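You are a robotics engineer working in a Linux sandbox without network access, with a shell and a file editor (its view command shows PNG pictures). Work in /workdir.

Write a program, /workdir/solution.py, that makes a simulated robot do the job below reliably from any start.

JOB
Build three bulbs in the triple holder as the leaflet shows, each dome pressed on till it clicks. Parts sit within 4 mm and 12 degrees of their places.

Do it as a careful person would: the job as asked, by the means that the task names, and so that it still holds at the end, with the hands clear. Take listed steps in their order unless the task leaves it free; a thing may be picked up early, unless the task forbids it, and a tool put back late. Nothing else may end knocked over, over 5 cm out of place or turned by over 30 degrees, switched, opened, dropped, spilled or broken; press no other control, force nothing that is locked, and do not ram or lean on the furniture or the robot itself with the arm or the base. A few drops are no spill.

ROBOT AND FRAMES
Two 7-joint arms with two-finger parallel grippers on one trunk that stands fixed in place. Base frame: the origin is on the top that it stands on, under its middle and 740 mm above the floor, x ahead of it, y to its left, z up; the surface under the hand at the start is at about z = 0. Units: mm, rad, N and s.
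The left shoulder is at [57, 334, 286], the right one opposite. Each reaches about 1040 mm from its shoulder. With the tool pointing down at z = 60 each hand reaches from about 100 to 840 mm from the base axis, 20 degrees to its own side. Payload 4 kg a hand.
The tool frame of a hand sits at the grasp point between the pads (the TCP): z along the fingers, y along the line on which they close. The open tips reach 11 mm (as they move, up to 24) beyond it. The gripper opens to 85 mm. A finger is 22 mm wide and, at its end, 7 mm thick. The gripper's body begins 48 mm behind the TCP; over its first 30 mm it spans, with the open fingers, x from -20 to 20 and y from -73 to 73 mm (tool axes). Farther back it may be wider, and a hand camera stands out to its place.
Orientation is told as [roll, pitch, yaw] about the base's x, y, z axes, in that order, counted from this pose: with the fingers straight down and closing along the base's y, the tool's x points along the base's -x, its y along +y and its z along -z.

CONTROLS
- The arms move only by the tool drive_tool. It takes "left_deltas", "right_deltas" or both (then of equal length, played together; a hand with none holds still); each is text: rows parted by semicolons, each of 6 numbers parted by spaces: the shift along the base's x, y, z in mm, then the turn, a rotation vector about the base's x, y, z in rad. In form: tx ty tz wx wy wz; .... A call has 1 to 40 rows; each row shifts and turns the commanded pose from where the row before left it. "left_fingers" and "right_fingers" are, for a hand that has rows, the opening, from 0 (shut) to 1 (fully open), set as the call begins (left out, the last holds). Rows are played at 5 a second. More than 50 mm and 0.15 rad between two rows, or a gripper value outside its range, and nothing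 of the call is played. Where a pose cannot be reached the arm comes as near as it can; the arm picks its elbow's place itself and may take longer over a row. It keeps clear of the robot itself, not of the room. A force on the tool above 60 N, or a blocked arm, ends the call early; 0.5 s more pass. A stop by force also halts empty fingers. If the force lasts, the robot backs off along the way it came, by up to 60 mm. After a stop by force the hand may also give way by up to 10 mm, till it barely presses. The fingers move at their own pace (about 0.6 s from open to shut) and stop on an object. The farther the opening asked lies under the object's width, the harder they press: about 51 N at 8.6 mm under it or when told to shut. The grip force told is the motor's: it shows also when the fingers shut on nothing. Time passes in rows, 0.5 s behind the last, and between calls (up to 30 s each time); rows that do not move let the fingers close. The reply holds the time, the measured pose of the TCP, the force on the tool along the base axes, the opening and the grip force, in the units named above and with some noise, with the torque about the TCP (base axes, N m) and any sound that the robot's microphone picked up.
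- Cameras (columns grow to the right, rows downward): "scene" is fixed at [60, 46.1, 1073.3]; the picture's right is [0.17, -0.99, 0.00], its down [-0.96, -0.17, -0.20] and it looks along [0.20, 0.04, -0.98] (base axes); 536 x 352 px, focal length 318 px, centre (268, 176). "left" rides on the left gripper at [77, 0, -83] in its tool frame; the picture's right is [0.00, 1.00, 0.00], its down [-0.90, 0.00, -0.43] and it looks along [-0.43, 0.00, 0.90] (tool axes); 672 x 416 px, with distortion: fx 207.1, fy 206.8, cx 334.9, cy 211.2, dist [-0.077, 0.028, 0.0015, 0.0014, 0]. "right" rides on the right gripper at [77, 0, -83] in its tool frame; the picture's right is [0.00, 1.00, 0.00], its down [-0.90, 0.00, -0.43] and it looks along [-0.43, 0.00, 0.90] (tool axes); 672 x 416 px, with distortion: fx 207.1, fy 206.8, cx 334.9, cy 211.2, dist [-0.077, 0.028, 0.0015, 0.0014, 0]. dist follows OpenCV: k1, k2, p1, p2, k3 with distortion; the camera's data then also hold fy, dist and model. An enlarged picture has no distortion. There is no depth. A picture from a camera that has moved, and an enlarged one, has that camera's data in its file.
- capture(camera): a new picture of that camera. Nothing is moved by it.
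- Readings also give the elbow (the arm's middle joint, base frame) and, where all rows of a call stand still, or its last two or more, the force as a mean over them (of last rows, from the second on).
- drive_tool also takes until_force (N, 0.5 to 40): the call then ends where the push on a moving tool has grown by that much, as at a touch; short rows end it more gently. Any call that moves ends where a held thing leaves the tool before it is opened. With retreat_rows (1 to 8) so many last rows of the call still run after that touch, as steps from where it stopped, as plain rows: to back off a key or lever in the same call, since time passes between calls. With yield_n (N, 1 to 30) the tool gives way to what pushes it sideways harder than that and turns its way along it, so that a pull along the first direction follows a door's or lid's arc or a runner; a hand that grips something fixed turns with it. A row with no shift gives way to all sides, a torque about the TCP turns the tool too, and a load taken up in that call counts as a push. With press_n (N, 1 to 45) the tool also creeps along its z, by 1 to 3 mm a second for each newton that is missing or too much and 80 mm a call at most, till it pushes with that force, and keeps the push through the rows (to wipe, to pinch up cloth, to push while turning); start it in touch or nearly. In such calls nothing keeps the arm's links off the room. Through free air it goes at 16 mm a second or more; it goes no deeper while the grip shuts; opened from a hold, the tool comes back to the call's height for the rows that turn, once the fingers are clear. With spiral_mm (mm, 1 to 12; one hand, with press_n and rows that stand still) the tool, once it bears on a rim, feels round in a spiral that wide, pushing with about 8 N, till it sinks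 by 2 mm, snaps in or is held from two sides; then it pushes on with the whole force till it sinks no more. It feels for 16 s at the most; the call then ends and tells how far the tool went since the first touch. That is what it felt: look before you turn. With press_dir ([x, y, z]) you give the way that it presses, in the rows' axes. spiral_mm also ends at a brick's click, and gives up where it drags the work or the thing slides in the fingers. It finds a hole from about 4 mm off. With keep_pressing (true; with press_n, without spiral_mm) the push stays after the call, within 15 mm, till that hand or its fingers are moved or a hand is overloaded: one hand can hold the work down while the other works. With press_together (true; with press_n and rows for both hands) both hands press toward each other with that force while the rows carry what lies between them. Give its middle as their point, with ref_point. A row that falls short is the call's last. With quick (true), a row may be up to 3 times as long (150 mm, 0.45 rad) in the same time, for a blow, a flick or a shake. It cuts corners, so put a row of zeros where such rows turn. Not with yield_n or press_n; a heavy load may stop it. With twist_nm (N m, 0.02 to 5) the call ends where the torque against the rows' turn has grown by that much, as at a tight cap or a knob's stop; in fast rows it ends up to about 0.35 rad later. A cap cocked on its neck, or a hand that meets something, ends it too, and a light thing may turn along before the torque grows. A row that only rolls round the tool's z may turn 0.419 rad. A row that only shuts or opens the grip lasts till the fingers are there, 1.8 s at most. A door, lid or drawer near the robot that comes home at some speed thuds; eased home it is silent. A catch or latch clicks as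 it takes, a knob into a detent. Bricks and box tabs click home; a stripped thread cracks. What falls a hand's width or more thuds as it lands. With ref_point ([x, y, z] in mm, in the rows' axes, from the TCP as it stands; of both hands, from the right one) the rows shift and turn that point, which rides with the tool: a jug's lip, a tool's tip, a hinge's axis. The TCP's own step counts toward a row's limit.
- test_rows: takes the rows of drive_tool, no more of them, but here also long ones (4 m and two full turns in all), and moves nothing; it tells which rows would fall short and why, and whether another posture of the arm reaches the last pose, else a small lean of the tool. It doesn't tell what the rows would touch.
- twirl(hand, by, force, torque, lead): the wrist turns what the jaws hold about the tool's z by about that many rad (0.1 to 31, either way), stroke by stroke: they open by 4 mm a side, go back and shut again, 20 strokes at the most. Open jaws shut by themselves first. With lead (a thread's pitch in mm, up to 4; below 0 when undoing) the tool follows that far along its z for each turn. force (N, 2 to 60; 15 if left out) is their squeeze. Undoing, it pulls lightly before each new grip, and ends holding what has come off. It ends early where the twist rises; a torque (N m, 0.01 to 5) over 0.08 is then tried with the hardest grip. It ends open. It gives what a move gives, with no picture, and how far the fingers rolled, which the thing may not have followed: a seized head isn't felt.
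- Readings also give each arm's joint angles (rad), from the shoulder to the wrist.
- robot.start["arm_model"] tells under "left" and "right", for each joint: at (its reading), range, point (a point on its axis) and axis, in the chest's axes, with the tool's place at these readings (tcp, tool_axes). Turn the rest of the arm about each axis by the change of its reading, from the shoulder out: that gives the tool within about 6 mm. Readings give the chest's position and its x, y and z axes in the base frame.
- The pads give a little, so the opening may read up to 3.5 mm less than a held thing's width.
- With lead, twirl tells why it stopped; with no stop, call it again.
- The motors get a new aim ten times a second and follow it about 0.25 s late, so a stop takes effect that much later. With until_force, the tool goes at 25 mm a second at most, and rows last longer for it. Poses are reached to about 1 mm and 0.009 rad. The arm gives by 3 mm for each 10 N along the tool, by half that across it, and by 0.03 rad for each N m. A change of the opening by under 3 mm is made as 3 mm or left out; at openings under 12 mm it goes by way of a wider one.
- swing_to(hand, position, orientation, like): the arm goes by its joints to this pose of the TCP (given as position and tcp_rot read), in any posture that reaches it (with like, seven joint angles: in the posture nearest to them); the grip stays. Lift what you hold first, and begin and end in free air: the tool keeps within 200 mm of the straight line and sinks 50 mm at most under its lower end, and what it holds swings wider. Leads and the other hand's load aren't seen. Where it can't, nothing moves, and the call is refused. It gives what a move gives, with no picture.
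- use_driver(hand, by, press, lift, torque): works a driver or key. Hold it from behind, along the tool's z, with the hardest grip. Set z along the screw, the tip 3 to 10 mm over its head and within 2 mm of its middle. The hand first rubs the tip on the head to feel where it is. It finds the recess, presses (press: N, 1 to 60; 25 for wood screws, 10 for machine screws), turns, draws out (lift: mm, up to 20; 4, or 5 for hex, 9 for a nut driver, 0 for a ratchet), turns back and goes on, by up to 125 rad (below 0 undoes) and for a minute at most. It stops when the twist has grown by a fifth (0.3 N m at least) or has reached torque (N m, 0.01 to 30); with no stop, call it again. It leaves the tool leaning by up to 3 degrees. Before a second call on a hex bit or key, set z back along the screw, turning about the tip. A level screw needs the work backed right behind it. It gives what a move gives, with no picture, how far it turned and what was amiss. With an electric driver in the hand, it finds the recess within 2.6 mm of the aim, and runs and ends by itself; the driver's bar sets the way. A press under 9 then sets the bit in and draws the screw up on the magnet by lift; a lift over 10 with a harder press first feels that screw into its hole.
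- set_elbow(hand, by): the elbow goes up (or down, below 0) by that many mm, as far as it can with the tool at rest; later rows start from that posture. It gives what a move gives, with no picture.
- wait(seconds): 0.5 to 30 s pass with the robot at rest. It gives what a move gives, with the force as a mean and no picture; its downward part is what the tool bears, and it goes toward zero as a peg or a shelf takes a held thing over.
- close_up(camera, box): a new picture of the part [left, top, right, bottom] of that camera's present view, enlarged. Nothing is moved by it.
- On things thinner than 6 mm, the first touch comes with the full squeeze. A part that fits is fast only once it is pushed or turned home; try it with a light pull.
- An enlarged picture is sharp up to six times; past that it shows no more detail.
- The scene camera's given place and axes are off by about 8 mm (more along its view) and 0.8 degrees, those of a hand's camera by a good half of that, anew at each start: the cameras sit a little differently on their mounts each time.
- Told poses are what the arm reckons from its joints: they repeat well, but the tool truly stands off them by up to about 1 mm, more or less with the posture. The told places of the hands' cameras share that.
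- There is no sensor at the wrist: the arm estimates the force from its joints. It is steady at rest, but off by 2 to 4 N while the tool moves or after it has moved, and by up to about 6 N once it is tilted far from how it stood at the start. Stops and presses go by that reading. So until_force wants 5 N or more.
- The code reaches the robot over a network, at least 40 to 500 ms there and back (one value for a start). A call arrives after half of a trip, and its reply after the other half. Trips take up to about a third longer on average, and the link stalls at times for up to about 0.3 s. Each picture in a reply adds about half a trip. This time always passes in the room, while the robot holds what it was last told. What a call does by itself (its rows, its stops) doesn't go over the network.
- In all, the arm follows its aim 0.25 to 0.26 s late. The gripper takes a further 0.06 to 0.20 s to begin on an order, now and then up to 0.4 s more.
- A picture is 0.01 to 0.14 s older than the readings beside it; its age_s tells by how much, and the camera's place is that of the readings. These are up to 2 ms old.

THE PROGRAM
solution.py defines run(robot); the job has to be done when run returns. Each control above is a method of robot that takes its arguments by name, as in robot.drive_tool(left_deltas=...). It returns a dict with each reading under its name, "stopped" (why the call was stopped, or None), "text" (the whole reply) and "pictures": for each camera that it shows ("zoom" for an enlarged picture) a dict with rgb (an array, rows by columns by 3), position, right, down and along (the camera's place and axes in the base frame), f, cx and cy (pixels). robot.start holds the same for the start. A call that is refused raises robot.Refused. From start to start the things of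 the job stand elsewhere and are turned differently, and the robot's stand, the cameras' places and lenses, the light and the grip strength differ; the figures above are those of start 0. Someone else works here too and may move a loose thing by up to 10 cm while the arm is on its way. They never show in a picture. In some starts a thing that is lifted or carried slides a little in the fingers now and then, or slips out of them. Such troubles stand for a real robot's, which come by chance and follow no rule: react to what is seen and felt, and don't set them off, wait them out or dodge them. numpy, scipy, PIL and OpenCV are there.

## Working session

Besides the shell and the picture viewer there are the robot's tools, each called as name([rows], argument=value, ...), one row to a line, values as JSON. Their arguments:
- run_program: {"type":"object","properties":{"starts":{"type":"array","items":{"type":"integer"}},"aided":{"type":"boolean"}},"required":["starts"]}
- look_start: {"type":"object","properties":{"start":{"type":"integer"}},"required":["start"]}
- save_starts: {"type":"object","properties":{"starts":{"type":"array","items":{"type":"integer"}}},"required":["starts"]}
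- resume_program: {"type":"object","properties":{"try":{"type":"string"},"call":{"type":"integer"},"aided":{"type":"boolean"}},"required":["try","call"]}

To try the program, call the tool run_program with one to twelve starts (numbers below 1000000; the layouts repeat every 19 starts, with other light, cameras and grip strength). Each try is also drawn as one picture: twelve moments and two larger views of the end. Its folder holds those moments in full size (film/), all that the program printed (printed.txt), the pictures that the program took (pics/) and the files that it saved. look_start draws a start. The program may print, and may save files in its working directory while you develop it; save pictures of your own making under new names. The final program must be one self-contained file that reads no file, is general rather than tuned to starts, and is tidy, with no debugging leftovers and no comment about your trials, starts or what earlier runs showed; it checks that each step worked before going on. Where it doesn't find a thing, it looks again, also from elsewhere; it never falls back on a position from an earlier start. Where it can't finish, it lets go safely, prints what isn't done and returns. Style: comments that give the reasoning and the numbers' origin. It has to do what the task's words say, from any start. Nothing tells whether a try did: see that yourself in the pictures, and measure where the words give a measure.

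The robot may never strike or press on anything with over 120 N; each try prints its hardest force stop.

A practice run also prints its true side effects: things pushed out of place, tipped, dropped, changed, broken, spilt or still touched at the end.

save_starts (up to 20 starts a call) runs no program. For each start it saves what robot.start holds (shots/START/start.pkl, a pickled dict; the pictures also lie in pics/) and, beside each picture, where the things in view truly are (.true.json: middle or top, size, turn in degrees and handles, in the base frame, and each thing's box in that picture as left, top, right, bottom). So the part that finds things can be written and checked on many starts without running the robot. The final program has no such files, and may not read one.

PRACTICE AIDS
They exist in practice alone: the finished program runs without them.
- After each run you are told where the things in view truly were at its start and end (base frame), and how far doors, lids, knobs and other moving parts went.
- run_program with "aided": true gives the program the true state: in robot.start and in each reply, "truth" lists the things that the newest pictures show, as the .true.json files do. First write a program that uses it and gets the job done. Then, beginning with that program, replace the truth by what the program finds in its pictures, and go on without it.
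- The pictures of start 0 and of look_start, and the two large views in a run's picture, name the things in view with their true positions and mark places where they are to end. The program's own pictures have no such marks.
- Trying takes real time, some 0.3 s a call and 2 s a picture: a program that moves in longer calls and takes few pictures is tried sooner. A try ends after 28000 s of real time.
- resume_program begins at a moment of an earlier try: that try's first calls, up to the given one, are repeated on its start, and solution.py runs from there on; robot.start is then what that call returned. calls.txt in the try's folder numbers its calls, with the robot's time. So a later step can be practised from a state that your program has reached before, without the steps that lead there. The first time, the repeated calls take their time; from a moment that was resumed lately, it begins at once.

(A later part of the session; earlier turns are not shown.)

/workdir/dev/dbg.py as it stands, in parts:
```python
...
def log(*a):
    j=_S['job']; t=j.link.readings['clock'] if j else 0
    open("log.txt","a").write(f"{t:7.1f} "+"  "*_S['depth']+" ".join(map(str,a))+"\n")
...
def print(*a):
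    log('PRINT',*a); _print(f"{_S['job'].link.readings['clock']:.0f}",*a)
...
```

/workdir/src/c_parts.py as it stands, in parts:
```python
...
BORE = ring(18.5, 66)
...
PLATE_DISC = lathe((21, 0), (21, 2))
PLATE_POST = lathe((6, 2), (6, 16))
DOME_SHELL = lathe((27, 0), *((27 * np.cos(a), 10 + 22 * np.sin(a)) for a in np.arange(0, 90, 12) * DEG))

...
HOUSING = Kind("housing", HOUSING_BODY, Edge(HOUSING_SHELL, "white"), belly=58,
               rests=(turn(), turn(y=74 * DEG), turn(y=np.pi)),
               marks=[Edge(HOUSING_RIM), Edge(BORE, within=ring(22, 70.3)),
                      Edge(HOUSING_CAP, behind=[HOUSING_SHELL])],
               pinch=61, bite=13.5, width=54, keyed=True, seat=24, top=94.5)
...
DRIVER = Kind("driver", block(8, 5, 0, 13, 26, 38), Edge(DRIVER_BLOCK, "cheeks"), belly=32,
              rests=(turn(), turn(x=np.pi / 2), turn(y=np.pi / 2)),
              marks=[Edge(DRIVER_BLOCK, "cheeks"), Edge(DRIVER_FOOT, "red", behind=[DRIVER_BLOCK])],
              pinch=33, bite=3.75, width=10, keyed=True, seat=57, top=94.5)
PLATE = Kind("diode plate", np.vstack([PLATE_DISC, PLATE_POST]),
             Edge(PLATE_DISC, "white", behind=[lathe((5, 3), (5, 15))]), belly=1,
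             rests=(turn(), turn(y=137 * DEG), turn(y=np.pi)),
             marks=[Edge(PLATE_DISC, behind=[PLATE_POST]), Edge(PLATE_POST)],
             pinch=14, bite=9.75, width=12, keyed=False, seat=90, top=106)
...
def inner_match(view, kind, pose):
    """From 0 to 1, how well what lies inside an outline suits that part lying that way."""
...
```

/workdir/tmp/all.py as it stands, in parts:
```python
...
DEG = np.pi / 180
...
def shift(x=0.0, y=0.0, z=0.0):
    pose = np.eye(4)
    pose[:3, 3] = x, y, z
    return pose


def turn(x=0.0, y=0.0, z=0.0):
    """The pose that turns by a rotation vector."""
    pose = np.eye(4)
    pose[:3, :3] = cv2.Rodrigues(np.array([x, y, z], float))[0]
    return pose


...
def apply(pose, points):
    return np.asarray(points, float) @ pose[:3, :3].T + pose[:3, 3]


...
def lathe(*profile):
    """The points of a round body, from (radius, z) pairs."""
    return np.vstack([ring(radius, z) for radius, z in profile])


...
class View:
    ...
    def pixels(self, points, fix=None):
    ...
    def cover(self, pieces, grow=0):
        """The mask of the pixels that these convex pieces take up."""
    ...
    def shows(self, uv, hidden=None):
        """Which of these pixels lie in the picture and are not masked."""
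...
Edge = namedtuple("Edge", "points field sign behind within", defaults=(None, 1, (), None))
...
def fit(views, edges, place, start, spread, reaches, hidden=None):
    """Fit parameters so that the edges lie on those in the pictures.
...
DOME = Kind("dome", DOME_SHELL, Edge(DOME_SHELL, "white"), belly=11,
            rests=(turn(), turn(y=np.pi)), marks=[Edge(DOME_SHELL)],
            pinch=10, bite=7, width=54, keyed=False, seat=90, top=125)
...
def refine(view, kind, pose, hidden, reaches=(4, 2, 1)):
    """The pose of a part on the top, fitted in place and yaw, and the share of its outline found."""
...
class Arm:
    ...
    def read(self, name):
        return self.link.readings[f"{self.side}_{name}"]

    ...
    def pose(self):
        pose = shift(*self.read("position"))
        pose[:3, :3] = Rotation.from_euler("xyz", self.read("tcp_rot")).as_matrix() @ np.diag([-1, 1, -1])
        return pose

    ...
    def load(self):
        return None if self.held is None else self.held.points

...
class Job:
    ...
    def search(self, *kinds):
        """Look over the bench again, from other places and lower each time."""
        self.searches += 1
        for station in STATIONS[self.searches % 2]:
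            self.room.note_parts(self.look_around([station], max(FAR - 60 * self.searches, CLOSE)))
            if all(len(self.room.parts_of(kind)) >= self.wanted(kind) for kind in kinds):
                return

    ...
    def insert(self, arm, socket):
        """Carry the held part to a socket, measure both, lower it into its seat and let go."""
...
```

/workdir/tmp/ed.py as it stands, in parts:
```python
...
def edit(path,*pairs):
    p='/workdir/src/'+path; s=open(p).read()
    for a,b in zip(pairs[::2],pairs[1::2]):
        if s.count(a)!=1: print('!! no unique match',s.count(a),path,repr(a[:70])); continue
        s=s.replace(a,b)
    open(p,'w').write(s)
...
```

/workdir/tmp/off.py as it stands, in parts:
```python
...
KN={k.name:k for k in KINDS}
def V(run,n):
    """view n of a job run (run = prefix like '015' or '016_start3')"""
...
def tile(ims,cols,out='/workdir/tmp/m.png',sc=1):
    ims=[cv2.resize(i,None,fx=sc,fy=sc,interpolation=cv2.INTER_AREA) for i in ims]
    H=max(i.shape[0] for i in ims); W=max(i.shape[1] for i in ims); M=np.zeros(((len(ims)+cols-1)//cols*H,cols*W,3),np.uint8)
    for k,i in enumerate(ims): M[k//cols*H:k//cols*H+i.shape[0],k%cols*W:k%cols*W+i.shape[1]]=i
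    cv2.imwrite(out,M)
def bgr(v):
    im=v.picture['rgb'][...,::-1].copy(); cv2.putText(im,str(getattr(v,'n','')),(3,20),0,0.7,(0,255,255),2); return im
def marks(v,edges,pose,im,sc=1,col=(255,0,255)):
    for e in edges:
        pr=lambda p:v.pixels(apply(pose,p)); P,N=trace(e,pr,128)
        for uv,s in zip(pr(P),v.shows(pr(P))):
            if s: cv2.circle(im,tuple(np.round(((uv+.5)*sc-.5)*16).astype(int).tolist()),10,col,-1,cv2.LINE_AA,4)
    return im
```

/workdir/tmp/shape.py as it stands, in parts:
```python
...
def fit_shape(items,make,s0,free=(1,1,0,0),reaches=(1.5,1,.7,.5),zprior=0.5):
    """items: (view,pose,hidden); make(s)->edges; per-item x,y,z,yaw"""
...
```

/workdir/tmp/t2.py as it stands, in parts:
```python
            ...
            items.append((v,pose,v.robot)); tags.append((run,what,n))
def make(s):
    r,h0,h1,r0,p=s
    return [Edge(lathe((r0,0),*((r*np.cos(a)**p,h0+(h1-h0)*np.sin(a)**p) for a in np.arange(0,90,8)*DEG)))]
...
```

```bash
cd /workdir; python - <<'E'
import json
for t in json.load(open('shots/3/pics/000_scene.true.json'))['things']: print({k:v for k,v in t.items() if k!='box'})
E
grep -A7 ' lower ' runs/017_start[036]/log.txt | grep -E "until" | sed -E 's/stopped in row ([0-9]+) \([a-z]+ hand\): the force on the tool changed.*told/TOUCH\1/; s/ q3.* ez [0-9]+//; s/runs.017_//; s/.log.txt-//' | cut -c1-120
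```

```text
{'name': 'bulb housing', 'centre': [322.0, 115.0, 35.0], 'size': [54.0, 54.0, 70.0], 'yaw': -149.0, 'tilt': 0, 'foot_top_z': [0.0, 71.0]}
{'name': 'lamp driver', 'centre': [362.0, -178.0, 19.0], 'size': [16.0, 10.0, 38.0], 'yaw': 25.0, 'tilt': 0, 'foot_top_z': [0.0, 38.0]}
{'name': 'diode plate', 'centre': [289.0, -551.0, 8.0], 'size': [42.0, 42.0, 16.0], 'yaw': -122.0, 'tilt': 0, 'foot_top_z': [0.0, 16.0]}
{'name': 'bulb housing', 'centre': [301.0, -17.0, 35.0], 'size': [54.0, 54.0, 70.0], 'yaw': -121.0, 'tilt': 0, 'foot_top_z': [0.0, 71.0]}
{'name': 'lamp driver', 'centre': [175.0, -168.0, 19.0], 'size': [16.0, 10.0, 38.0], 'yaw': 163.0, 'tilt': 0, 'foot_top_z': [0.0, 38.0]}
{'name': 'diode plate', 'centre': [368.0, -380.0, 8.0], 'size': [42.0, 42.0, 16.0], 'yaw': 11.0, 'tilt': 0, 'foot_top_z': [0.0, 16.0]}
{'name': 'bulb housing', 'centre': [90.0, -130.0, 35.0], 'size': [54.0, 54.0, 70.0], 'yaw': -99.0, 'tilt': 0, 'foot_top_z': [0.0, 71.0]}
{'name': 'lamp driver', 'centre': [389.0, -513.0, 19.0], 'size': [16.0, 10.0, 38.0], 'yaw': 178.0, 'tilt': 0, 'foot_top_z': [0.0, 38.0]}
{'name': 'diode plate', 'centre': [130.0, -639.0, 8.0], 'size': [42.0, 42.0, 16.0], 'yaw': 142.0, 'tilt': 0, 'foot_top_z': [0.0, 16.0]}
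{'name': 'bulb dome', 'centre': [379.0, 225.0, 16.0], 'size': [54.0, 54.0, 32.0], 'yaw': -44.0, 'tilt': 0, 'foot_top_z': [0.0, 32.0]}
{'name': 'bulb dome', 'centre': [289.0, 244.0, 16.0], 'size': [54.0, 54.0, 32.0], 'yaw': 108.0, 'tilt': 0, 'foot_top_z': [0.0, 32.0]}
{'name': 'bulb dome', 'centre': [68.0, 100.0, 16.0], 'size': [54.0, 54.0, 32.0], 'yaw': -35.0, 'tilt': 0, 'foot_top_z': [0.0, 32.0]}
{'name': 'leaflet', 'centre': [538.0, -178.0, 133.0], 'size': [420.0, 193.0, 265.0], 'yaw': -92.0, 'tilt': 0, 'foot_top_z': [0.0, 265.0]}
{'name': 'housing board', 'centre': [210.0, 70.0, 11.0], 'size': [240.0, 70.0, 22.0], 'yaw': -90.0, 'tilt': 0, 'foot_top_z': [0.0, 22.0]}
start0  146.5     . drive l 14 {'until_force': 18} [299.8, -75.3, 91.3] F [-3.4, 2.5, 12.4] g 53.6   
start0  174.3     . drive l 15 {'until_force': 18} [299.5, -165.2, 91.8] F [-3.0, 5.2, 12.0] g 53.6   
start0  207.3     . drive l 15 {'until_force': 18} [300.0, 14.3, 92.5] F [-3.5, 2.0, 14.4] g 53.6   
start0  240.2     . drive l 14 {'until_force': 7} [300.2, -73.9, 111.4] F [-1.1, -1.2, 1.1] g 10.0   
start0  275.4     . drive r 14 {'until_force': 7} [299.7, -167.1, 112.0] F [-0.8, 0.1, 0.8] g 10.0   
start0  308.7     . drive r 14 {'until_force': 7} [301.0, 13.2, 109.9] F [0.1, 1.5, -0.6] g 10.0   
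start0  335.3     . drive r 7 {'until_force': 7} [299.0, -165.2, 118.7] F [-2.0, 0.3, 0.0] g 12.0 stopped in row 7 (righ
start0  363.5     . drive r 7 {'until_force': 7} [300.3, 15.5, 119.2] F [0.1, 0.7, 1.4] g 12.3 stopped in row 7 (right h
start0  390.2     . drive r 7 {'until_force': 7} [298.3, -76.1, 119.2] F [0.5, 0.0, 0.2] g 12.3 stopped in row 7 (right 
start0  423.5     . drive r 13 {'until_force': 7} [298.5, -165.8, 116.3] F [-0.2, 0.1, 0.7] g 50.8 stopped in row 12 (ri
start0  470.4     . drive l 13 {'until_force': 7} [300.7, -75.6, 117.0] F [-0.9, -0.7, 0.9] g 51.2 stopped in row 12 (le
start0  606.0     . drive l 13 {'until_force': 7} [299.4, 16.6, 117.7] F [-1.0, -1.2, 0.5] g 51.2 stopped in row 11 (lef
start3  171.6     . drive l 15 {'until_force': 18} [249.8, -224.5, 92.5] F [-0.9, 3.6, 10.9] g 53.7   
start3  209.4     . drive l 15 {'until_force': 18} [249.5, -314.8, 91.8] F [-0.4, 1.9, 6.9] g 52.0   
start3  300.5     . drive r 15 {'until_force': 18} [250.6, -134.5, 92.9] F [-0.2, -0.6, 1.2] g 52.0 stopped in row 15 (r
start3  346.0     . drive l 14 {'until_force': 7} [249.3, -224.5, 110.8] F [1.2, 0.2, 0.8] g 9.9   
start3  428.1     . drive l 14 {'until_force': 7} [248.4, -315.6, 111.2] F [0.1, -1.2, 1.0] g 9.9   
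start3  472.4     . drive r 14 {'until_force': 7} [250.8, -134.0, 114.2] F [1.2, -0.4, -0.6] g 9.9   
start3  508.3     . drive r 7 {'until_force': 7} [250.2, -135.0, 119.9] F [0.4, -0.7, 0.9] g 12.2 stopped in row 7 (righ
start3  543.1     . drive r 7 {'until_force': 7} [250.0, -223.4, 119.2] F [1.0, 0.1, 0.5] g 11.9 stopped in row 6 (right
start3  621.7     . drive l 7 {'until_force': 7} [249.1, -313.2, 119.6] F [0.3, -0.7, 1.0] g 12.2 stopped in row 7 (left
start3  714.7     . drive r 13 {'until_force': 7} [250.0, -223.7, 116.5] F [1.0, -0.6, 0.7] g 51.7 stopped in row 11 (ri
start3  776.8     . drive l 13 {'until_force': 7} [250.7, -315.1, 117.4] F [0.0, 0.5, 1.3] g 51.7 stopped in row 13 (lef
start3  915.2     . drive r 13 {'until_force': 7} [248.6, -134.5, 119.5] F [1.4, -0.8, -0.3] g 51.7 stopped in row 11 (r
start6  148.8     . drive l 15 {'until_force': 18} [301.0, -164.5, 92.8] F [-2.4, 3.6, 13.1] g 52.1   
start6  194.3     . drive r 14 {'until_force': 18} [301.1, -73.6, 91.6] F [-0.9, -1.6, 15.1] g 52.1   
start6  232.0     . drive l 15 {'until_force': 18} [300.8, 15.7, 91.6] F [-2.7, 1.1, 14.7] g 53.6   
start6  266.6     . drive r 14 {'until_force': 7} [300.6, -165.1, 110.8] F [-0.5, -0.8, 1.7] g 10.1   
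start6  293.5     . drive r 14 {'until_force': 7} [300.2, -74.1, 112.4] F [0.7, 0.2, 1.8] g 10.1   
start6  322.5     . drive r 14 {'until_force': 7} [298.1, 14.8, 112.6] F [-0.3, 1.4, 0.9] g 10.1   
start6  350.6     . drive r 7 {'until_force': 7} [299.3, -76.0, 119.2] F [1.5, -0.8, 1.7] g 12.0 stopped in row 7 (right
start6  387.2     . drive l 7 {'until_force': 7} [300.4, 14.6, 119.2] F [-2.0, -0.8, -0.6] g 12.3 stopped in row 7 (left
start6  417.5     . drive r 7 {'until_force': 7} [299.5, -165.0, 119.6] F [2.4, 1.0, 3.0] g 12.0 stopped in row 7 (right
start6  468.3     . drive l 13 {'until_force': 7} [301.3, -75.0, 116.4] F [0.5, -1.7, 2.0] g 51.1 stopped in row 12 (lef
start6  503.3     . drive l 13 {'until_force': 7} [301.0, 14.7, 118.3] F [0.7, 0.1, 0.8] g 51.7 stopped in row 11 (left 
start6  541.2     . drive l 13 {'until_force': 7} [298.6, -164.8, 116.8] F [0.6, -2.1, 1.4] g 51.7 stopped in row 12 (le
```

```bash
cd /workdir; cat >> tmp/t2.py <<'E'
E
python - <<'E'
s=open('/workdir/tmp/t2.py').read()
s=s[:s.index('def make(s)')]
open('/workdir/tmp/t2h.py','w').write(s)
E
cat > tmp/t3.py <<'E'
exec(open('/workdir/tmp/t2h.py').read())
held=[i for i,t in zip(items,tags) if t[1]=='measure_held']; ht=[t for t in tags if t[1]=='measure_held']
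items=[i for i,t in zip(items,tags) if t[1]!='measure_held']
# oblique views: domes on the table in wide pictures, and seated ones
for run,n in(('017_start3',26),('017_start3',39),('017_start3',40),('017_start3',27)):
    v=V(run,n)
    for p in v.room.parts:
        if p.kind is DOME and v.shows(v.pixels(p.points)).all(): items.append((v,refine(v,DOME,p.pose,v.robot)[0],v.robot))
v=V('017_start3',88); items.append((v,v.arm.holder@shift(z=88),v.robot))
def make(s):
    r,h0,r0,p=s
    return [Edge(lathe((r0,0),*((r*np.cos(a)**p,h0+(32-h0)*np.sin(a)**p) for a in np.arange(0,90,8)*DEG)))]
s,X=fit_shape(items,make,[27,10,27,1],zprior=0.1); print(X.round(1).tolist())
s2,X=fit_shape(held,lambda _:make(s),[0],zprior=10)
for t,x in zip(ht,X): print(t,x)
im=[marks(v,make(s),shift(*x[:3])@p,bgr(v)) for (v,p,_),x in zip(held[:3],X)]
v,p,_=items[-1]; im.append(marks(v,make(s),p,bgr(v)))
tile(im,2)
E
python tmp/t3.py
```

```text
shape [27.04  8.8  27.02  0.97] mad 0.049
[[0.2, 0.1, 0.5, -0.0], [-0.0, 0.0, 0.1, -0.0], [0.1, -0.0, 0.2, -0.0], [0.0, -0.0, 0.0, 0.0], [0.0, -0.0, 0.0, -0.0], [-0.0, -0.0, 0.0, -0.0], [0.0, 0.1, 0.4, -0.0], [0.1, 0.2, 0.6, -0.0], [-0.0, 0.2, 0.4, -0.0], [0.0, -0.0, -0.0, 0.0], [0.0, -0.0, -0.0, -0.0], [0.0, -0.0, -0.2, 0.0], [0.1, -0.2, 0.6, 0.0], [0.2, -0.1, 0.6, 0.0], [0.0, -0.2, 0.6, -0.0], [0.0, -0.0, -0.0, 0.0], [0.0, 0.0, 0.2, 0.0], [0.0, -0.0, -0.0, 0.0], [0.0, 0.0, -0.0, 0.0], [0.1, 0.0, -0.0, -0.0], [1.5, 1.0, -1.9, 0.0], [-2.4, 0.6, -6.0, -0.0], [-0.1, -0.3, -0.0, -0.0], [0.9, 0.5, -1.8, -0.0], [0.5, 0.8, -2.7, -0.0], [-0.1, -0.0, 0.0, 0.0], [0.1, 0.6, 0.8, -0.0]]
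shape [0.] mad 0.186
('017_start0', 'measure_held', 55) [-0.89 -0.15 -0.56 -0.  ]
('017_start0', 'measure_held', 59) [-1.34 -0.46 -0.14 -0.  ]
('017_start0', 'measure_held', 105) [ 0.22 -1.26  0.14  0.  ]
('017_start3', 'measure_held', 68) [-0.07  0.14  0.02 -0.  ]
('017_start3', 'measure_held', 72) [-0.49  0.06 -0.41 -0.  ]
('017_start3', 'measure_held', 88) [-1.41  0.49 -0.91  0.  ]
('017_start6', 'measure_held', 55) [-0.05  0.05  0.07  0.  ]
('017_start6', 'measure_held', 59) [ 1.38 -0.82  0.35 -0.  ]
('017_start6', 'measure_held', 63) [-0.25  0.73 -0.28  0.  ]
```

View /workdir/tmp/m.png

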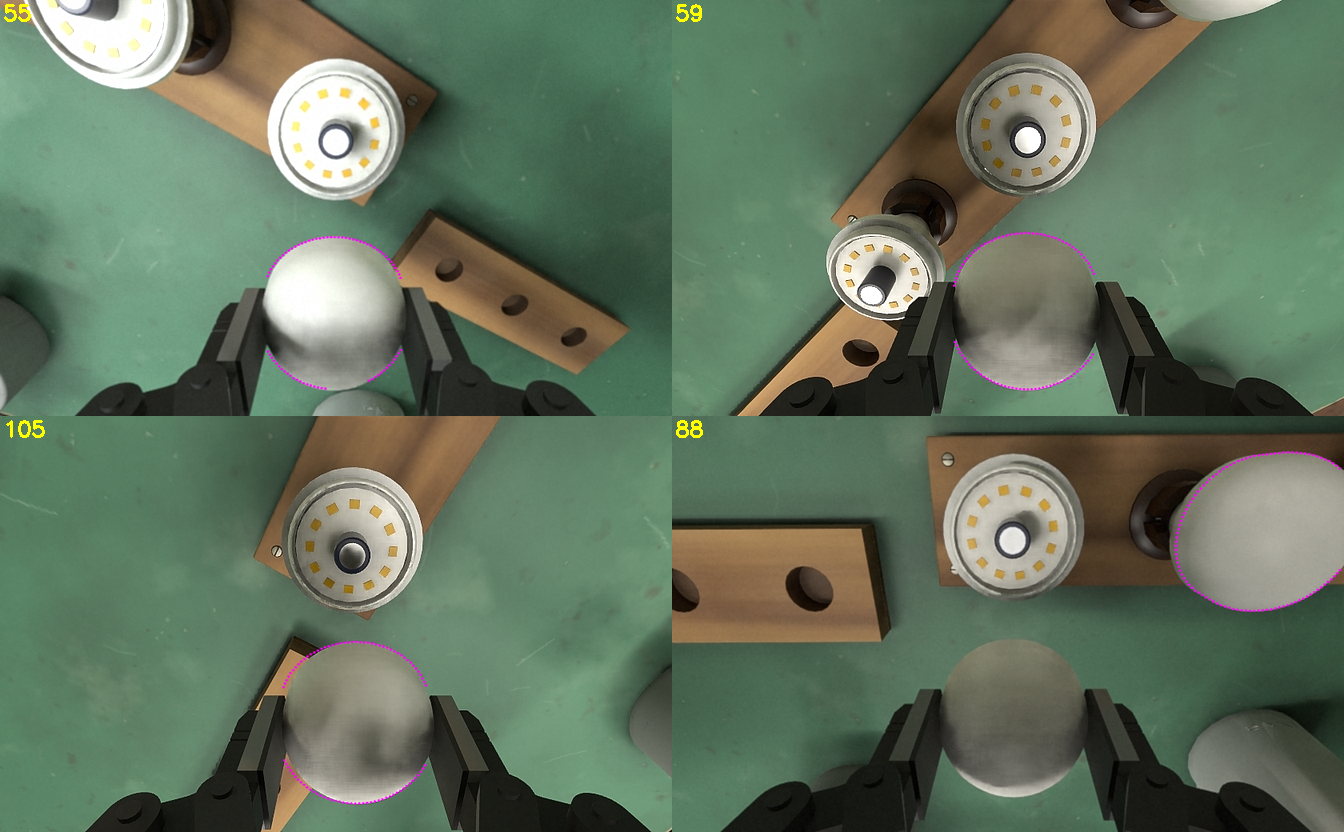

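```bash
cd /workdir; python - <<'E'
import sys; sys.path.insert(0,'tmp'); from ed import *
edit('c_parts.py',"DOME_SHELL = lathe((27, 0), *((27 * np.cos(a), 10 + 22 * np.sin(a)) for a in np.arange(0, 90, 12) * DEG))",
"DOME_SHELL = lathe((27, 0), *((27 * np.cos(a), 9 + 23 * np.sin(a)) for a in np.arange(0, 90, 9) * DEG))")
E
cat > tmp/t3.py <<'E'
exec(open('/workdir/tmp/t2h.py').read())
ims=[]
for (v,p,_),t in zip(items,tags):
    if t[1]!='measure_held': continue
    held=v.arm.held; pinch=shift(*apply(held.pose,[0,0,10]))
    mv=lambda x: shift(*x[:3])@pinch@turn(y=x[3])@np.linalg.inv(pinch)@held.pose
    x0,s0=fit([v],DOME.marks,lambda x:(v.tool@mv(x),None),[0,0,0,0],[1,1,.1,.002],(2,1,.6))
    x1,s1=fit([v],DOME.marks,lambda x:(v.tool@mv(x),None),[0,0,0,0],[1,1,2,.002],(2,1,.6))
    x2,s2=fit([v],DOME.marks,lambda x:(v.tool@mv(x),None),[0,0,0,0],[2,1,.5,.2],(2,1,.6,.6))
    print(t,x0,round(s0,2),x1,round(s1,2),x2,round(s2,2))
    if t[2] in(88,63):
        for x in(x0,x2):
            im=cv2.resize(v.picture['rgb'][200:416,230:446,::-1],None,fx=3,fy=3,interpolation=cv2.INTER_CUBIC)
            big=np.zeros((1248,2016,3),np.uint8); big[600:,690:1338]=im
            ims.append(marks(v,DOME.marks,v.tool@mv(x),big,3)[600:,690:1338])
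tile(ims,2)
E
python tmp/t3.py
```

```text
('017_start0', 'measure_held', 55) [-0.58 -0.44 -0.01 -0.  ] 0.75 [-0.52 -0.45 -0.09 -0.  ] 0.75 [-0.78 -0.35  0.56 -0.13] 0.85
('017_start0', 'measure_held', 59) [-0.65  0.91 -0.01 -0.  ] 0.83 [-0.41  0.98 -0.36 -0.  ] 0.8 [-0.69  1.27  0.61 -0.15] 0.96
('017_start0', 'measure_held', 105) [ 0.95  0.72 -0.   -0.  ] 0.78 [ 0.93  0.81  0.04 -0.  ] 0.74 [ 0.85  1.31  0.79 -0.14] 0.93
('017_start3', 'measure_held', 68) [ 0.03 -0.35 -0.01 -0.  ] 0.83 [ 0.18 -0.35 -0.23 -0.  ] 0.83 [ 0.12 -0.38  0.46 -0.14] 0.89
('017_start3', 'measure_held', 72) [ 0.58  0.33 -0.   -0.  ] 0.91 [ 0.66  0.35 -0.12 -0.  ] 0.91 [ 0.71  0.12  0.64 -0.18] 0.93
('017_start3', 'measure_held', 88) [-0.91 -0.16 -0.   -0.  ] 0.77 [-0.87 -0.4  -0.02 -0.  ] 0.77 [-0.82 -0.32  0.8  -0.18] 0.87
('017_start6', 'measure_held', 55) [-0.2  -0.21 -0.01 -0.  ] 0.84 [-0.08 -0.2  -0.18 -0.  ] 0.82 [-0.16 -0.34  0.64 -0.17] 0.93
('017_start6', 'measure_held', 59) [ 0.9  -0.26 -0.01 -0.  ] 0.85 [ 1.16 -0.26 -0.31 -0.  ] 0.85 [ 1.33 -0.33  0.39 -0.17] 0.96
('017_start6', 'measure_held', 63) [-0.2  -0.11 -0.01 -0.  ] 0.72 [-0.16 -0.06 -0.06 -0.  ] 0.72 [-0.38 -0.27  0.71 -0.14] 0.85
```

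View /workdir/tmp/m.png

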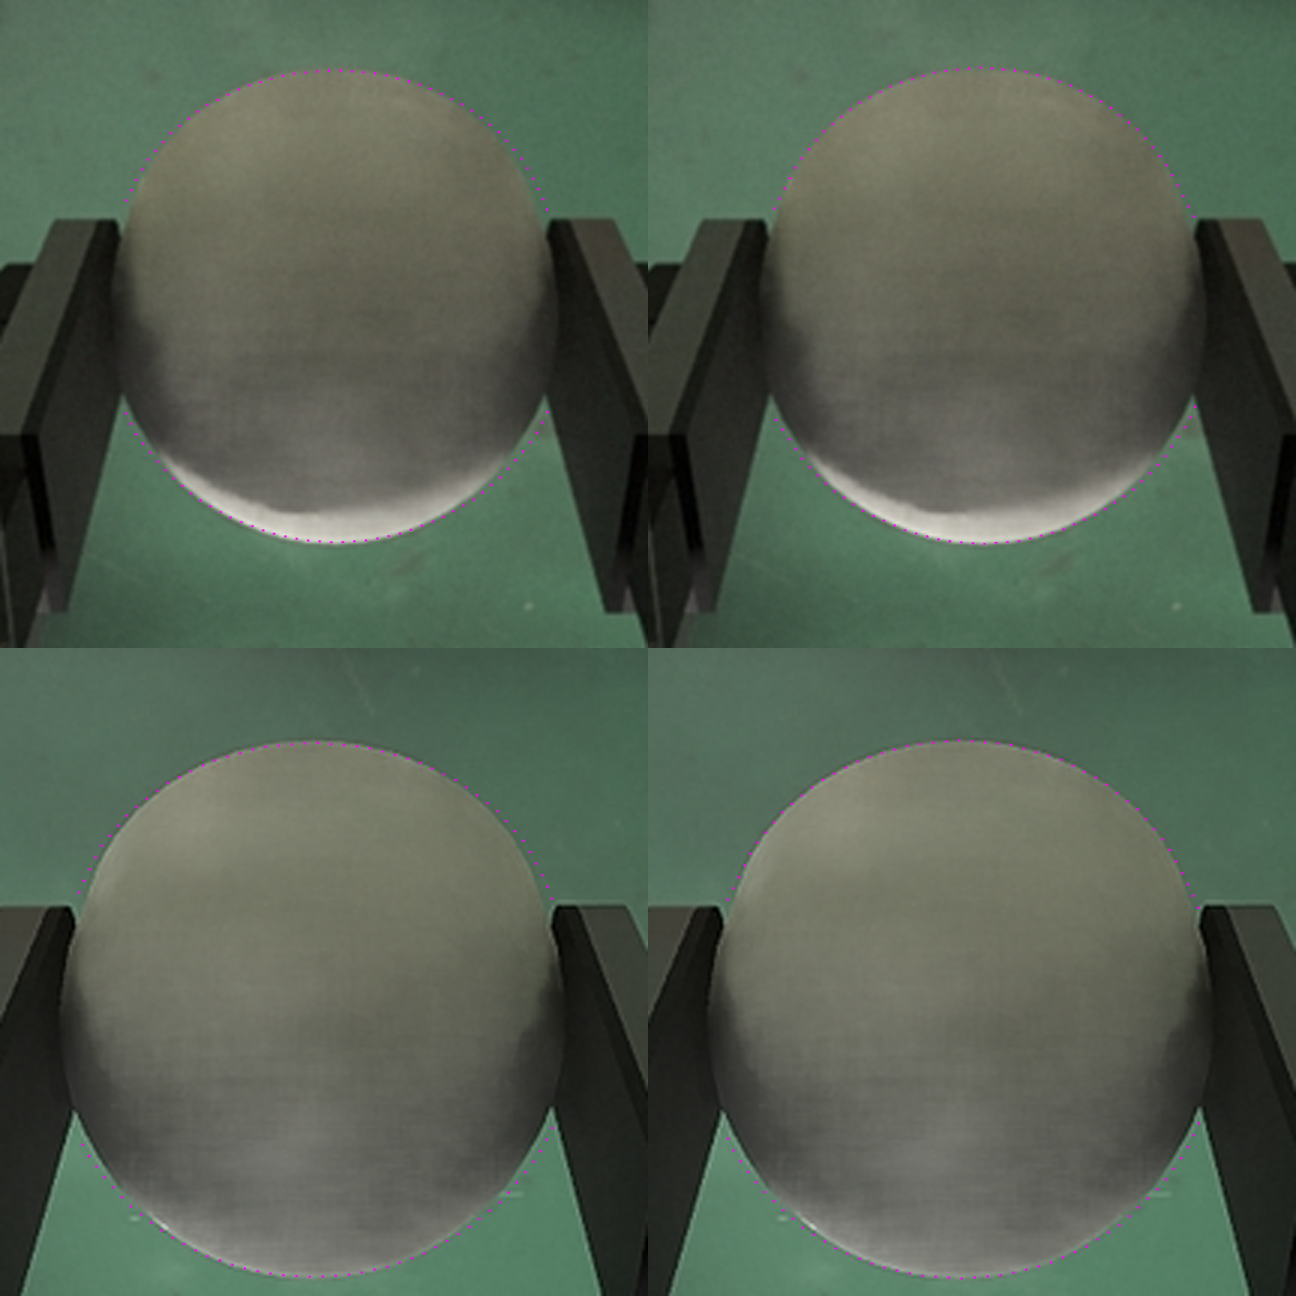

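```bash
cd /workdir; cat > tmp/t3.py <<'E'
exec(open('/workdir/tmp/t2h.py').read())
v=V('017_start3',88); items.append((v,v.arm.holder@shift(z=88),v.robot))
Z=[0,4,8,12,16,20,24,27,30,32]
def make(s): return [Edge(lathe(*zip(s,Z)))]
s0=[27,27,27,26.7,25.6,23.6,20.4,16.8,11,4]
s,X=fit_shape(items,make,s0,zprior=0.1,reaches=(1.5,1,.7,.5,.5)); print(X[:,:3].round(1).tolist())
E
python tmp/t3.py
```

```text
shape [26.73 27.08 27.04 26.82 26.08 24.25 21.55 19.13 11.    4.  ] mad 0.058
[[0.4, 0.3, -0.0], [0.3, -0.2, -0.3], [0.4, 0.0, -0.1], [0.0, -0.1, 0.0], [-0.0, -0.0, 0.0], [-0.0, -0.0, 0.0], [-1.3, -0.4, -2.1], [-1.7, 0.1, -2.0], [-0.9, -0.8, -2.3], [-0.0, 0.5, 0.0], [0.1, 0.5, 0.1], [-0.0, 0.5, 0.0], [0.0, -0.0, -0.2], [-0.0, -0.0, -0.0], [0.0, -0.0, -0.3], [-0.5, -0.3, -1.9], [-0.1, 0.1, -1.9], [-1.7, 0.4, -2.4], [0.2, -0.4, 0.0], [0.4, -0.3, 0.0], [-0.0, -0.5, 0.0], [0.0, -0.0, -0.0], [-0.0, 0.0, 0.0], [0.0, -0.0, -0.0], [-0.2, 0.8, -2.0], [0.6, -0.5, -1.7], [-1.1, 0.2, -2.4], [0.1, 0.5, 0.0]]
```

```bash
cd /workdir; cat > tmp/t3.py <<'E'
exec(open('/workdir/tmp/t2h.py').read())
held=[i for i,t in zip(items,tags) if t[1]=='measure_held']; ht=[t for t in tags if t[1]=='measure_held']
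items=[i for i,t in zip(items,tags) if t[1]!='measure_held']
v=V('017_start3',88); items.append((v,v.arm.holder@shift(z=88),v.robot))
def make(s):
    r,h0,b=s
    return [Edge(lathe((r,0),*((r*np.cos(a),h0+b*np.sin(a)) for a in np.arange(0,90,8)*DEG)))]
s,X=fit_shape(items,make,[27,8,26],zprior=0.02); print(X[:,:3].round(1).tolist())
for s in(s,[27,8,24],[27,8,27],[27,10,22]):
    s2,X=fit_shape(held,lambda _:make(s),[0],zprior=10); print(s,X[:,2])
s,X=fit_shape(held,make,[27,8,26],zprior=10); print(X[:,:3].round(1).tolist())
E
python tmp/t3.py
```

```text
shape [27.    9.41 23.42] mad 0.047
[[0.1, 0.1, 0.0], [0.2, -0.1, -0.0], [0.2, 0.0, -0.0], [0.0, -0.0, -0.0], [-0.0, 0.0, -0.0], [-0.0, -0.0, 0.0], [-0.0, 0.2, 0.0], [0.0, 0.2, 0.0], [-0.0, 0.2, 0.0], [0.0, -0.0, -0.0], [0.0, -0.0, -0.0], [0.1, -0.0, -0.0], [0.1, -0.1, 0.0], [0.1, -0.1, 0.0], [-0.0, -0.1, 0.0], [-0.0, -0.0, -0.0], [-0.0, 0.0, 0.0], [0.0, 0.0, -0.0], [0.0, 0.2, 0.0]]
shape [0.] mad 0.184
[27.    9.41 23.42] [-1.22 -0.3  -1.47 -0.61 -1.1  -1.54 -0.67 -0.36 -0.93]
shape [0.] mad 0.19
[27, 8, 24] [0.51 1.26 0.28 0.92 0.71 0.21 0.91 1.1  0.51]
shape [0.] mad 0.116
[27, 8, 27] [-2.69 -2.57 -2.92 -2.43 -2.54 -2.86 -2.59 -2.29 -3.01]
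shape [0.] mad 0.176
[27, 10, 22] [-0.64 -0.34 -0.08 -0.17 -0.34 -0.53  0.06  0.37 -0.17]
shape [25.39 10.21 25.29] mad 0.047
[[0.8, 0.9, -0.1], [0.2, -1.4, 0.0], [0.4, -2.8, -0.3], [0.1, 2.0, 0.2], [-2.6, -0.7, 0.5], [0.8, 0.4, -0.2], [0.9, -1.2, -0.5], [1.7, -2.5, 0.0], [1.3, 0.2, -0.8]]
```

```bash
cd /workdir; cat > tmp/t3.py <<'E'
exec(open('/workdir/tmp/t2h.py').read())
held=[(i[0],i[0].tool@shift(*i[0].arm.held.pose[:3,3])@np.diag([1.,-1,-1,1]),i[2]) for i,t in zip(items,tags) if t[1]=='measure_held']
def make(s):
    a,b=s
    return [Edge(lathe((27,0),*((27*np.cos(t),9.5+23*np.sin(t)) for t in np.arange(0,90,8)*DEG))*[a/27,b/27,1])]
s,X=fit_shape(held,make,[27,27],zprior=0.3); print(X[:,:3].round(1).tolist(),[h[0].arm.gap for h in held])
E
python tmp/t3.py
```

```text
shape [27.11 25.79] mad 0.049
[[-0.6, 0.1, -0.0], [-1.0, -0.4, 0.0], [-0.5, -1.5, -0.3], [-0.4, 0.4, 0.1], [-0.9, -0.2, 0.1], [-0.8, 0.4, -0.3], [0.2, 0.1, 0.0], [1.0, -1.3, 0.4], [-0.1, 0.2, -0.3]] [50.8, 51.2, 51.2, 51.7, 51.7, 51.7, 51.1, 51.7, 51.7]
```

```bash
cd /workdir; cp -r src tmp/src_017; python - <<'E'
import sys; sys.path.insert(0,'tmp'); from ed import *
edit('c_parts.py',"9 + 23 * np.sin(a)) for a in np.arange(0, 90, 9)","9.5 + 23 * np.sin(a)) for a in np.arange(0, 90, 9)")
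E
cat > tmp/t4.py <<'E'
exec(open('/workdir/tmp/off.py').read())
import re
HOME={HOUSING:24,DRIVER:50,PLATE:90,DOME:88}
ED={HOUSING:[HOUSING.edge,Edge(BORE)],DRIVER:[DRIVER.edge],PLATE:[Edge(PLATE_DISC),Edge(PLATE_POST)],DOME:[DOME.edge]}
for run in ('017_start0','017_start3','017_start6'):
    L=open(f'/workdir/runs/{run}/log.txt').read().split('\n')
    for l in L:
        m=re.search(r' check V(\d+) (.*) P\[(.*?)\]h([-\d.]+)',l)
        if not m: continue
        n=int(m.group(1)); kind=KN[m.group(2)]; axis=shift(*map(float,m.group(3).split()))@turn(z=float(m.group(4))*DEG)
        out=[]
        for k in(n,n-1):
            v=V(run,k); home=axis@shift(z=HOME[kind])
            hid=v.robot|(v.cover([apply(v.tool,v.arm.held.points)],3) if v.arm.held else False)
            x,s=fit([v],ED[kind],lambda x:(home@shift(*x[:3])@turn(z=x[3]),None),[0,0,0,0],[1,1,2,.05],(2,1,.6),lambda _:hid)
            p=home@shift(*x[:3])@turn(z=x[3])
            out+=[x,round(s,2),'im',round(float(inner_match(v,kind,p)),2),'|']
        print(run[-1],n,kind.name[:6],*out)
E
python tmp/t4.py
```

```text
0 20 housin [ 0.41 -0.28  0.52 -0.01] 1.0 im 1.0 | [ 0.2  -0.54 -1.01  0.01] 0.16 im 1.0 |
0 24 housin [-0.18 -0.31  0.53 -0.  ] 0.99 im 1.0 | [-0.28 -0.2  -1.64 -0.  ] 0.2 im 1.0 |
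0 28 housin [ 0.17 -0.13  0.22 -0.01] 0.98 im 1.0 | [-0.66  0.65  1.    0.01] 0.21 im 1.0 |
0 32 driver [-0.56  0.17 -0.63  0.01] 0.8 im 0.85 | [0. 0. 0. 0.] 0.0 im 0.85 |
0 36 driver [-0.02  0.48  0.29 -0.  ] 0.98 im 0.85 | [0. 0. 0. 0.] 0.0 im 0.85 |
0 40 driver [ 1.    0.54 -0.67 -0.  ] 0.91 im 0.85 | [0. 0. 0. 0.] 0.0 im 0.85 |
0 44 diode  [ 0.66 -0.71  0.24 -0.03] 0.91 im 1.0 | [ 0.75 -1.07  8.24 -0.  ] 0.8 im 1.0 |
0 48 diode  [ 0.19 -0.35 -0.68 -0.01] 0.97 im 1.0 | [ 1.29 -0.26  3.33  0.02] 0.7 im 1.0 |
0 52 diode  [-0.13 -0.05 -0.83 -0.  ] 0.97 im 1.0 | [ 0.74 -1.11  8.9   0.  ] 0.83 im 1.0 |
0 56 dome [0.2  0.31 0.54 0.  ] 1.0 im 1.0 | [ 0.09 -0.1  -7.13 -0.01] 0.62 im 0.71 |
0 60 dome [ 0.82 -0.11  0.31  0.  ] 1.0 im 1.0 | [ -0.16  -0.31 -10.44   0.  ] 1.0 im 0.0 |
0 106 dome [-0.32 -0.1   0.54  0.  ] 1.0 im 1.0 | [ 0.06 -0.11 -5.63 -0.02] 0.52 im 0.0 |
3 20 housin [-0.22 -0.28  0.44 -0.  ] 1.0 im 1.0 | [-0.17 -0.93 -0.01  0.01] 0.27 im 1.0 |
3 24 housin [-0.03  0.04  0.23 -0.01] 1.0 im 1.0 | [-0.52  0.19 -1.34 -0.  ] 0.24 im 1.0 |
3 33 housin [0.3  0.1  0.25 0.01] 1.0 im 1.0 | [-0.29  0.51 -2.28  0.02] 0.23 im 1.0 |
3 37 driver [ 0.78 -0.22 -0.87 -0.  ] 0.84 im 0.85 | [0. 0. 0. 0.] 0.0 im 0.85 |
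3 44 driver [ 0.75 -0.34 -0.53  0.01] 0.81 im 0.85 | [0. 0. 0. 0.] 0.0 im 0.85 |
3 48 driver [ 0.21 -0.15  0.2   0.01] 0.92 im 0.85 | [0. 0. 0. 0.] 0.0 im 0.85 |
3 52 diode  [ 0.54 -0.2  -0.75  0.01] 0.92 im 1.0 | [ 1.28 -0.21  4.24 -0.01] 0.72 im 1.0 |
3 56 diode  [ 0.78  0.08 -0.54  0.02] 0.91 im 1.0 | [-0.74 -0.76  9.31 -0.01] 0.65 im 1.0 |
3 62 diode  [-0.07 -0.87 -0.41  0.01] 0.91 im 1.0 | [-1.15 -0.75  4.83  0.03] 0.61 im 1.0 |
3 69 dome [0.33 0.26 0.39 0.  ] 1.0 im 1.0 | [ 0.31 -0.05 -9.86  0.  ] 0.91 im 0.0 |
3 73 dome [0.14 0.94 0.56 0.01] 1.0 im 1.0 | [-0.11  0.26 -9.21  0.01] 0.77 im 0.0 |
3 89 dome [0.01 0.03 0.6  0.01] 0.98 im 1.0 | [  0.03  -0.33 -10.04   0.01] 0.97 im 0.0 |
6 20 housin [-0.07 -0.56  0.61 -0.  ] 1.0 im 1.0 | [ 0.85  0.    0.31 -0.01] 0.17 im 1.0 |
6 24 housin [-0.26 -0.12  0.16  0.  ] 1.0 im 1.0 | [-0.12 -0.45  0.23 -0.01] 0.23 im 1.0 |
6 28 housin [-0.09  0.54  0.37 -0.02] 0.99 im 1.0 | [ 0.93 -0.6  -1.01  0.01] 0.16 im 1.0 |
6 32 driver [ 0.22  0.96 -0.35  0.03] 0.98 im 0.85 | [0. 0. 0. 0.] 0.0 im 0.85 |
6 36 driver [ 0.76 -0.54 -1.01  0.01] 0.89 im 0.85 | [0. 0. 0. 0.] 0.0 im 0.85 |
6 40 driver [ 0.31 -0.18 -0.27  0.03] 0.98 im 0.85 | [0. 0. 0. 0.] 0.0 im 0.85 |
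6 44 diode  [-0.13  0.12 -0.86 -0.01] 0.97 im 1.0 | [ 1.26 -0.38  3.41  0.02] 0.71 im 1.0 |
6 48 diode  [-0.5   0.06 -0.19  0.02] 0.93 im 1.0 | [-0.85 -0.74  9.31 -0.  ] 0.73 im 1.0 |
6 52 diode  [ 0.54 -0.4  -0.75 -0.01] 0.97 im 1.0 | [ 1.25 -0.38  3.77  0.02] 0.73 im 1.0 |
6 56 dome [-0.61 -0.05  0.82  0.02] 1.0 im 1.0 | [ -0.35  -0.11 -10.22  -0.  ] 1.0 im 0.0 |
6 60 dome [-0.38  0.05  0.82  0.  ] 0.98 im 1.0 | [-0.12 -0.11 -8.65  0.01] 0.7 im 0.0 |
6 64 dome [-0.65 -0.1   0.83  0.01] 0.98 im 1.0 | [ -0.07  -0.36 -10.56   0.  ] 1.0 im 0.0 |
```

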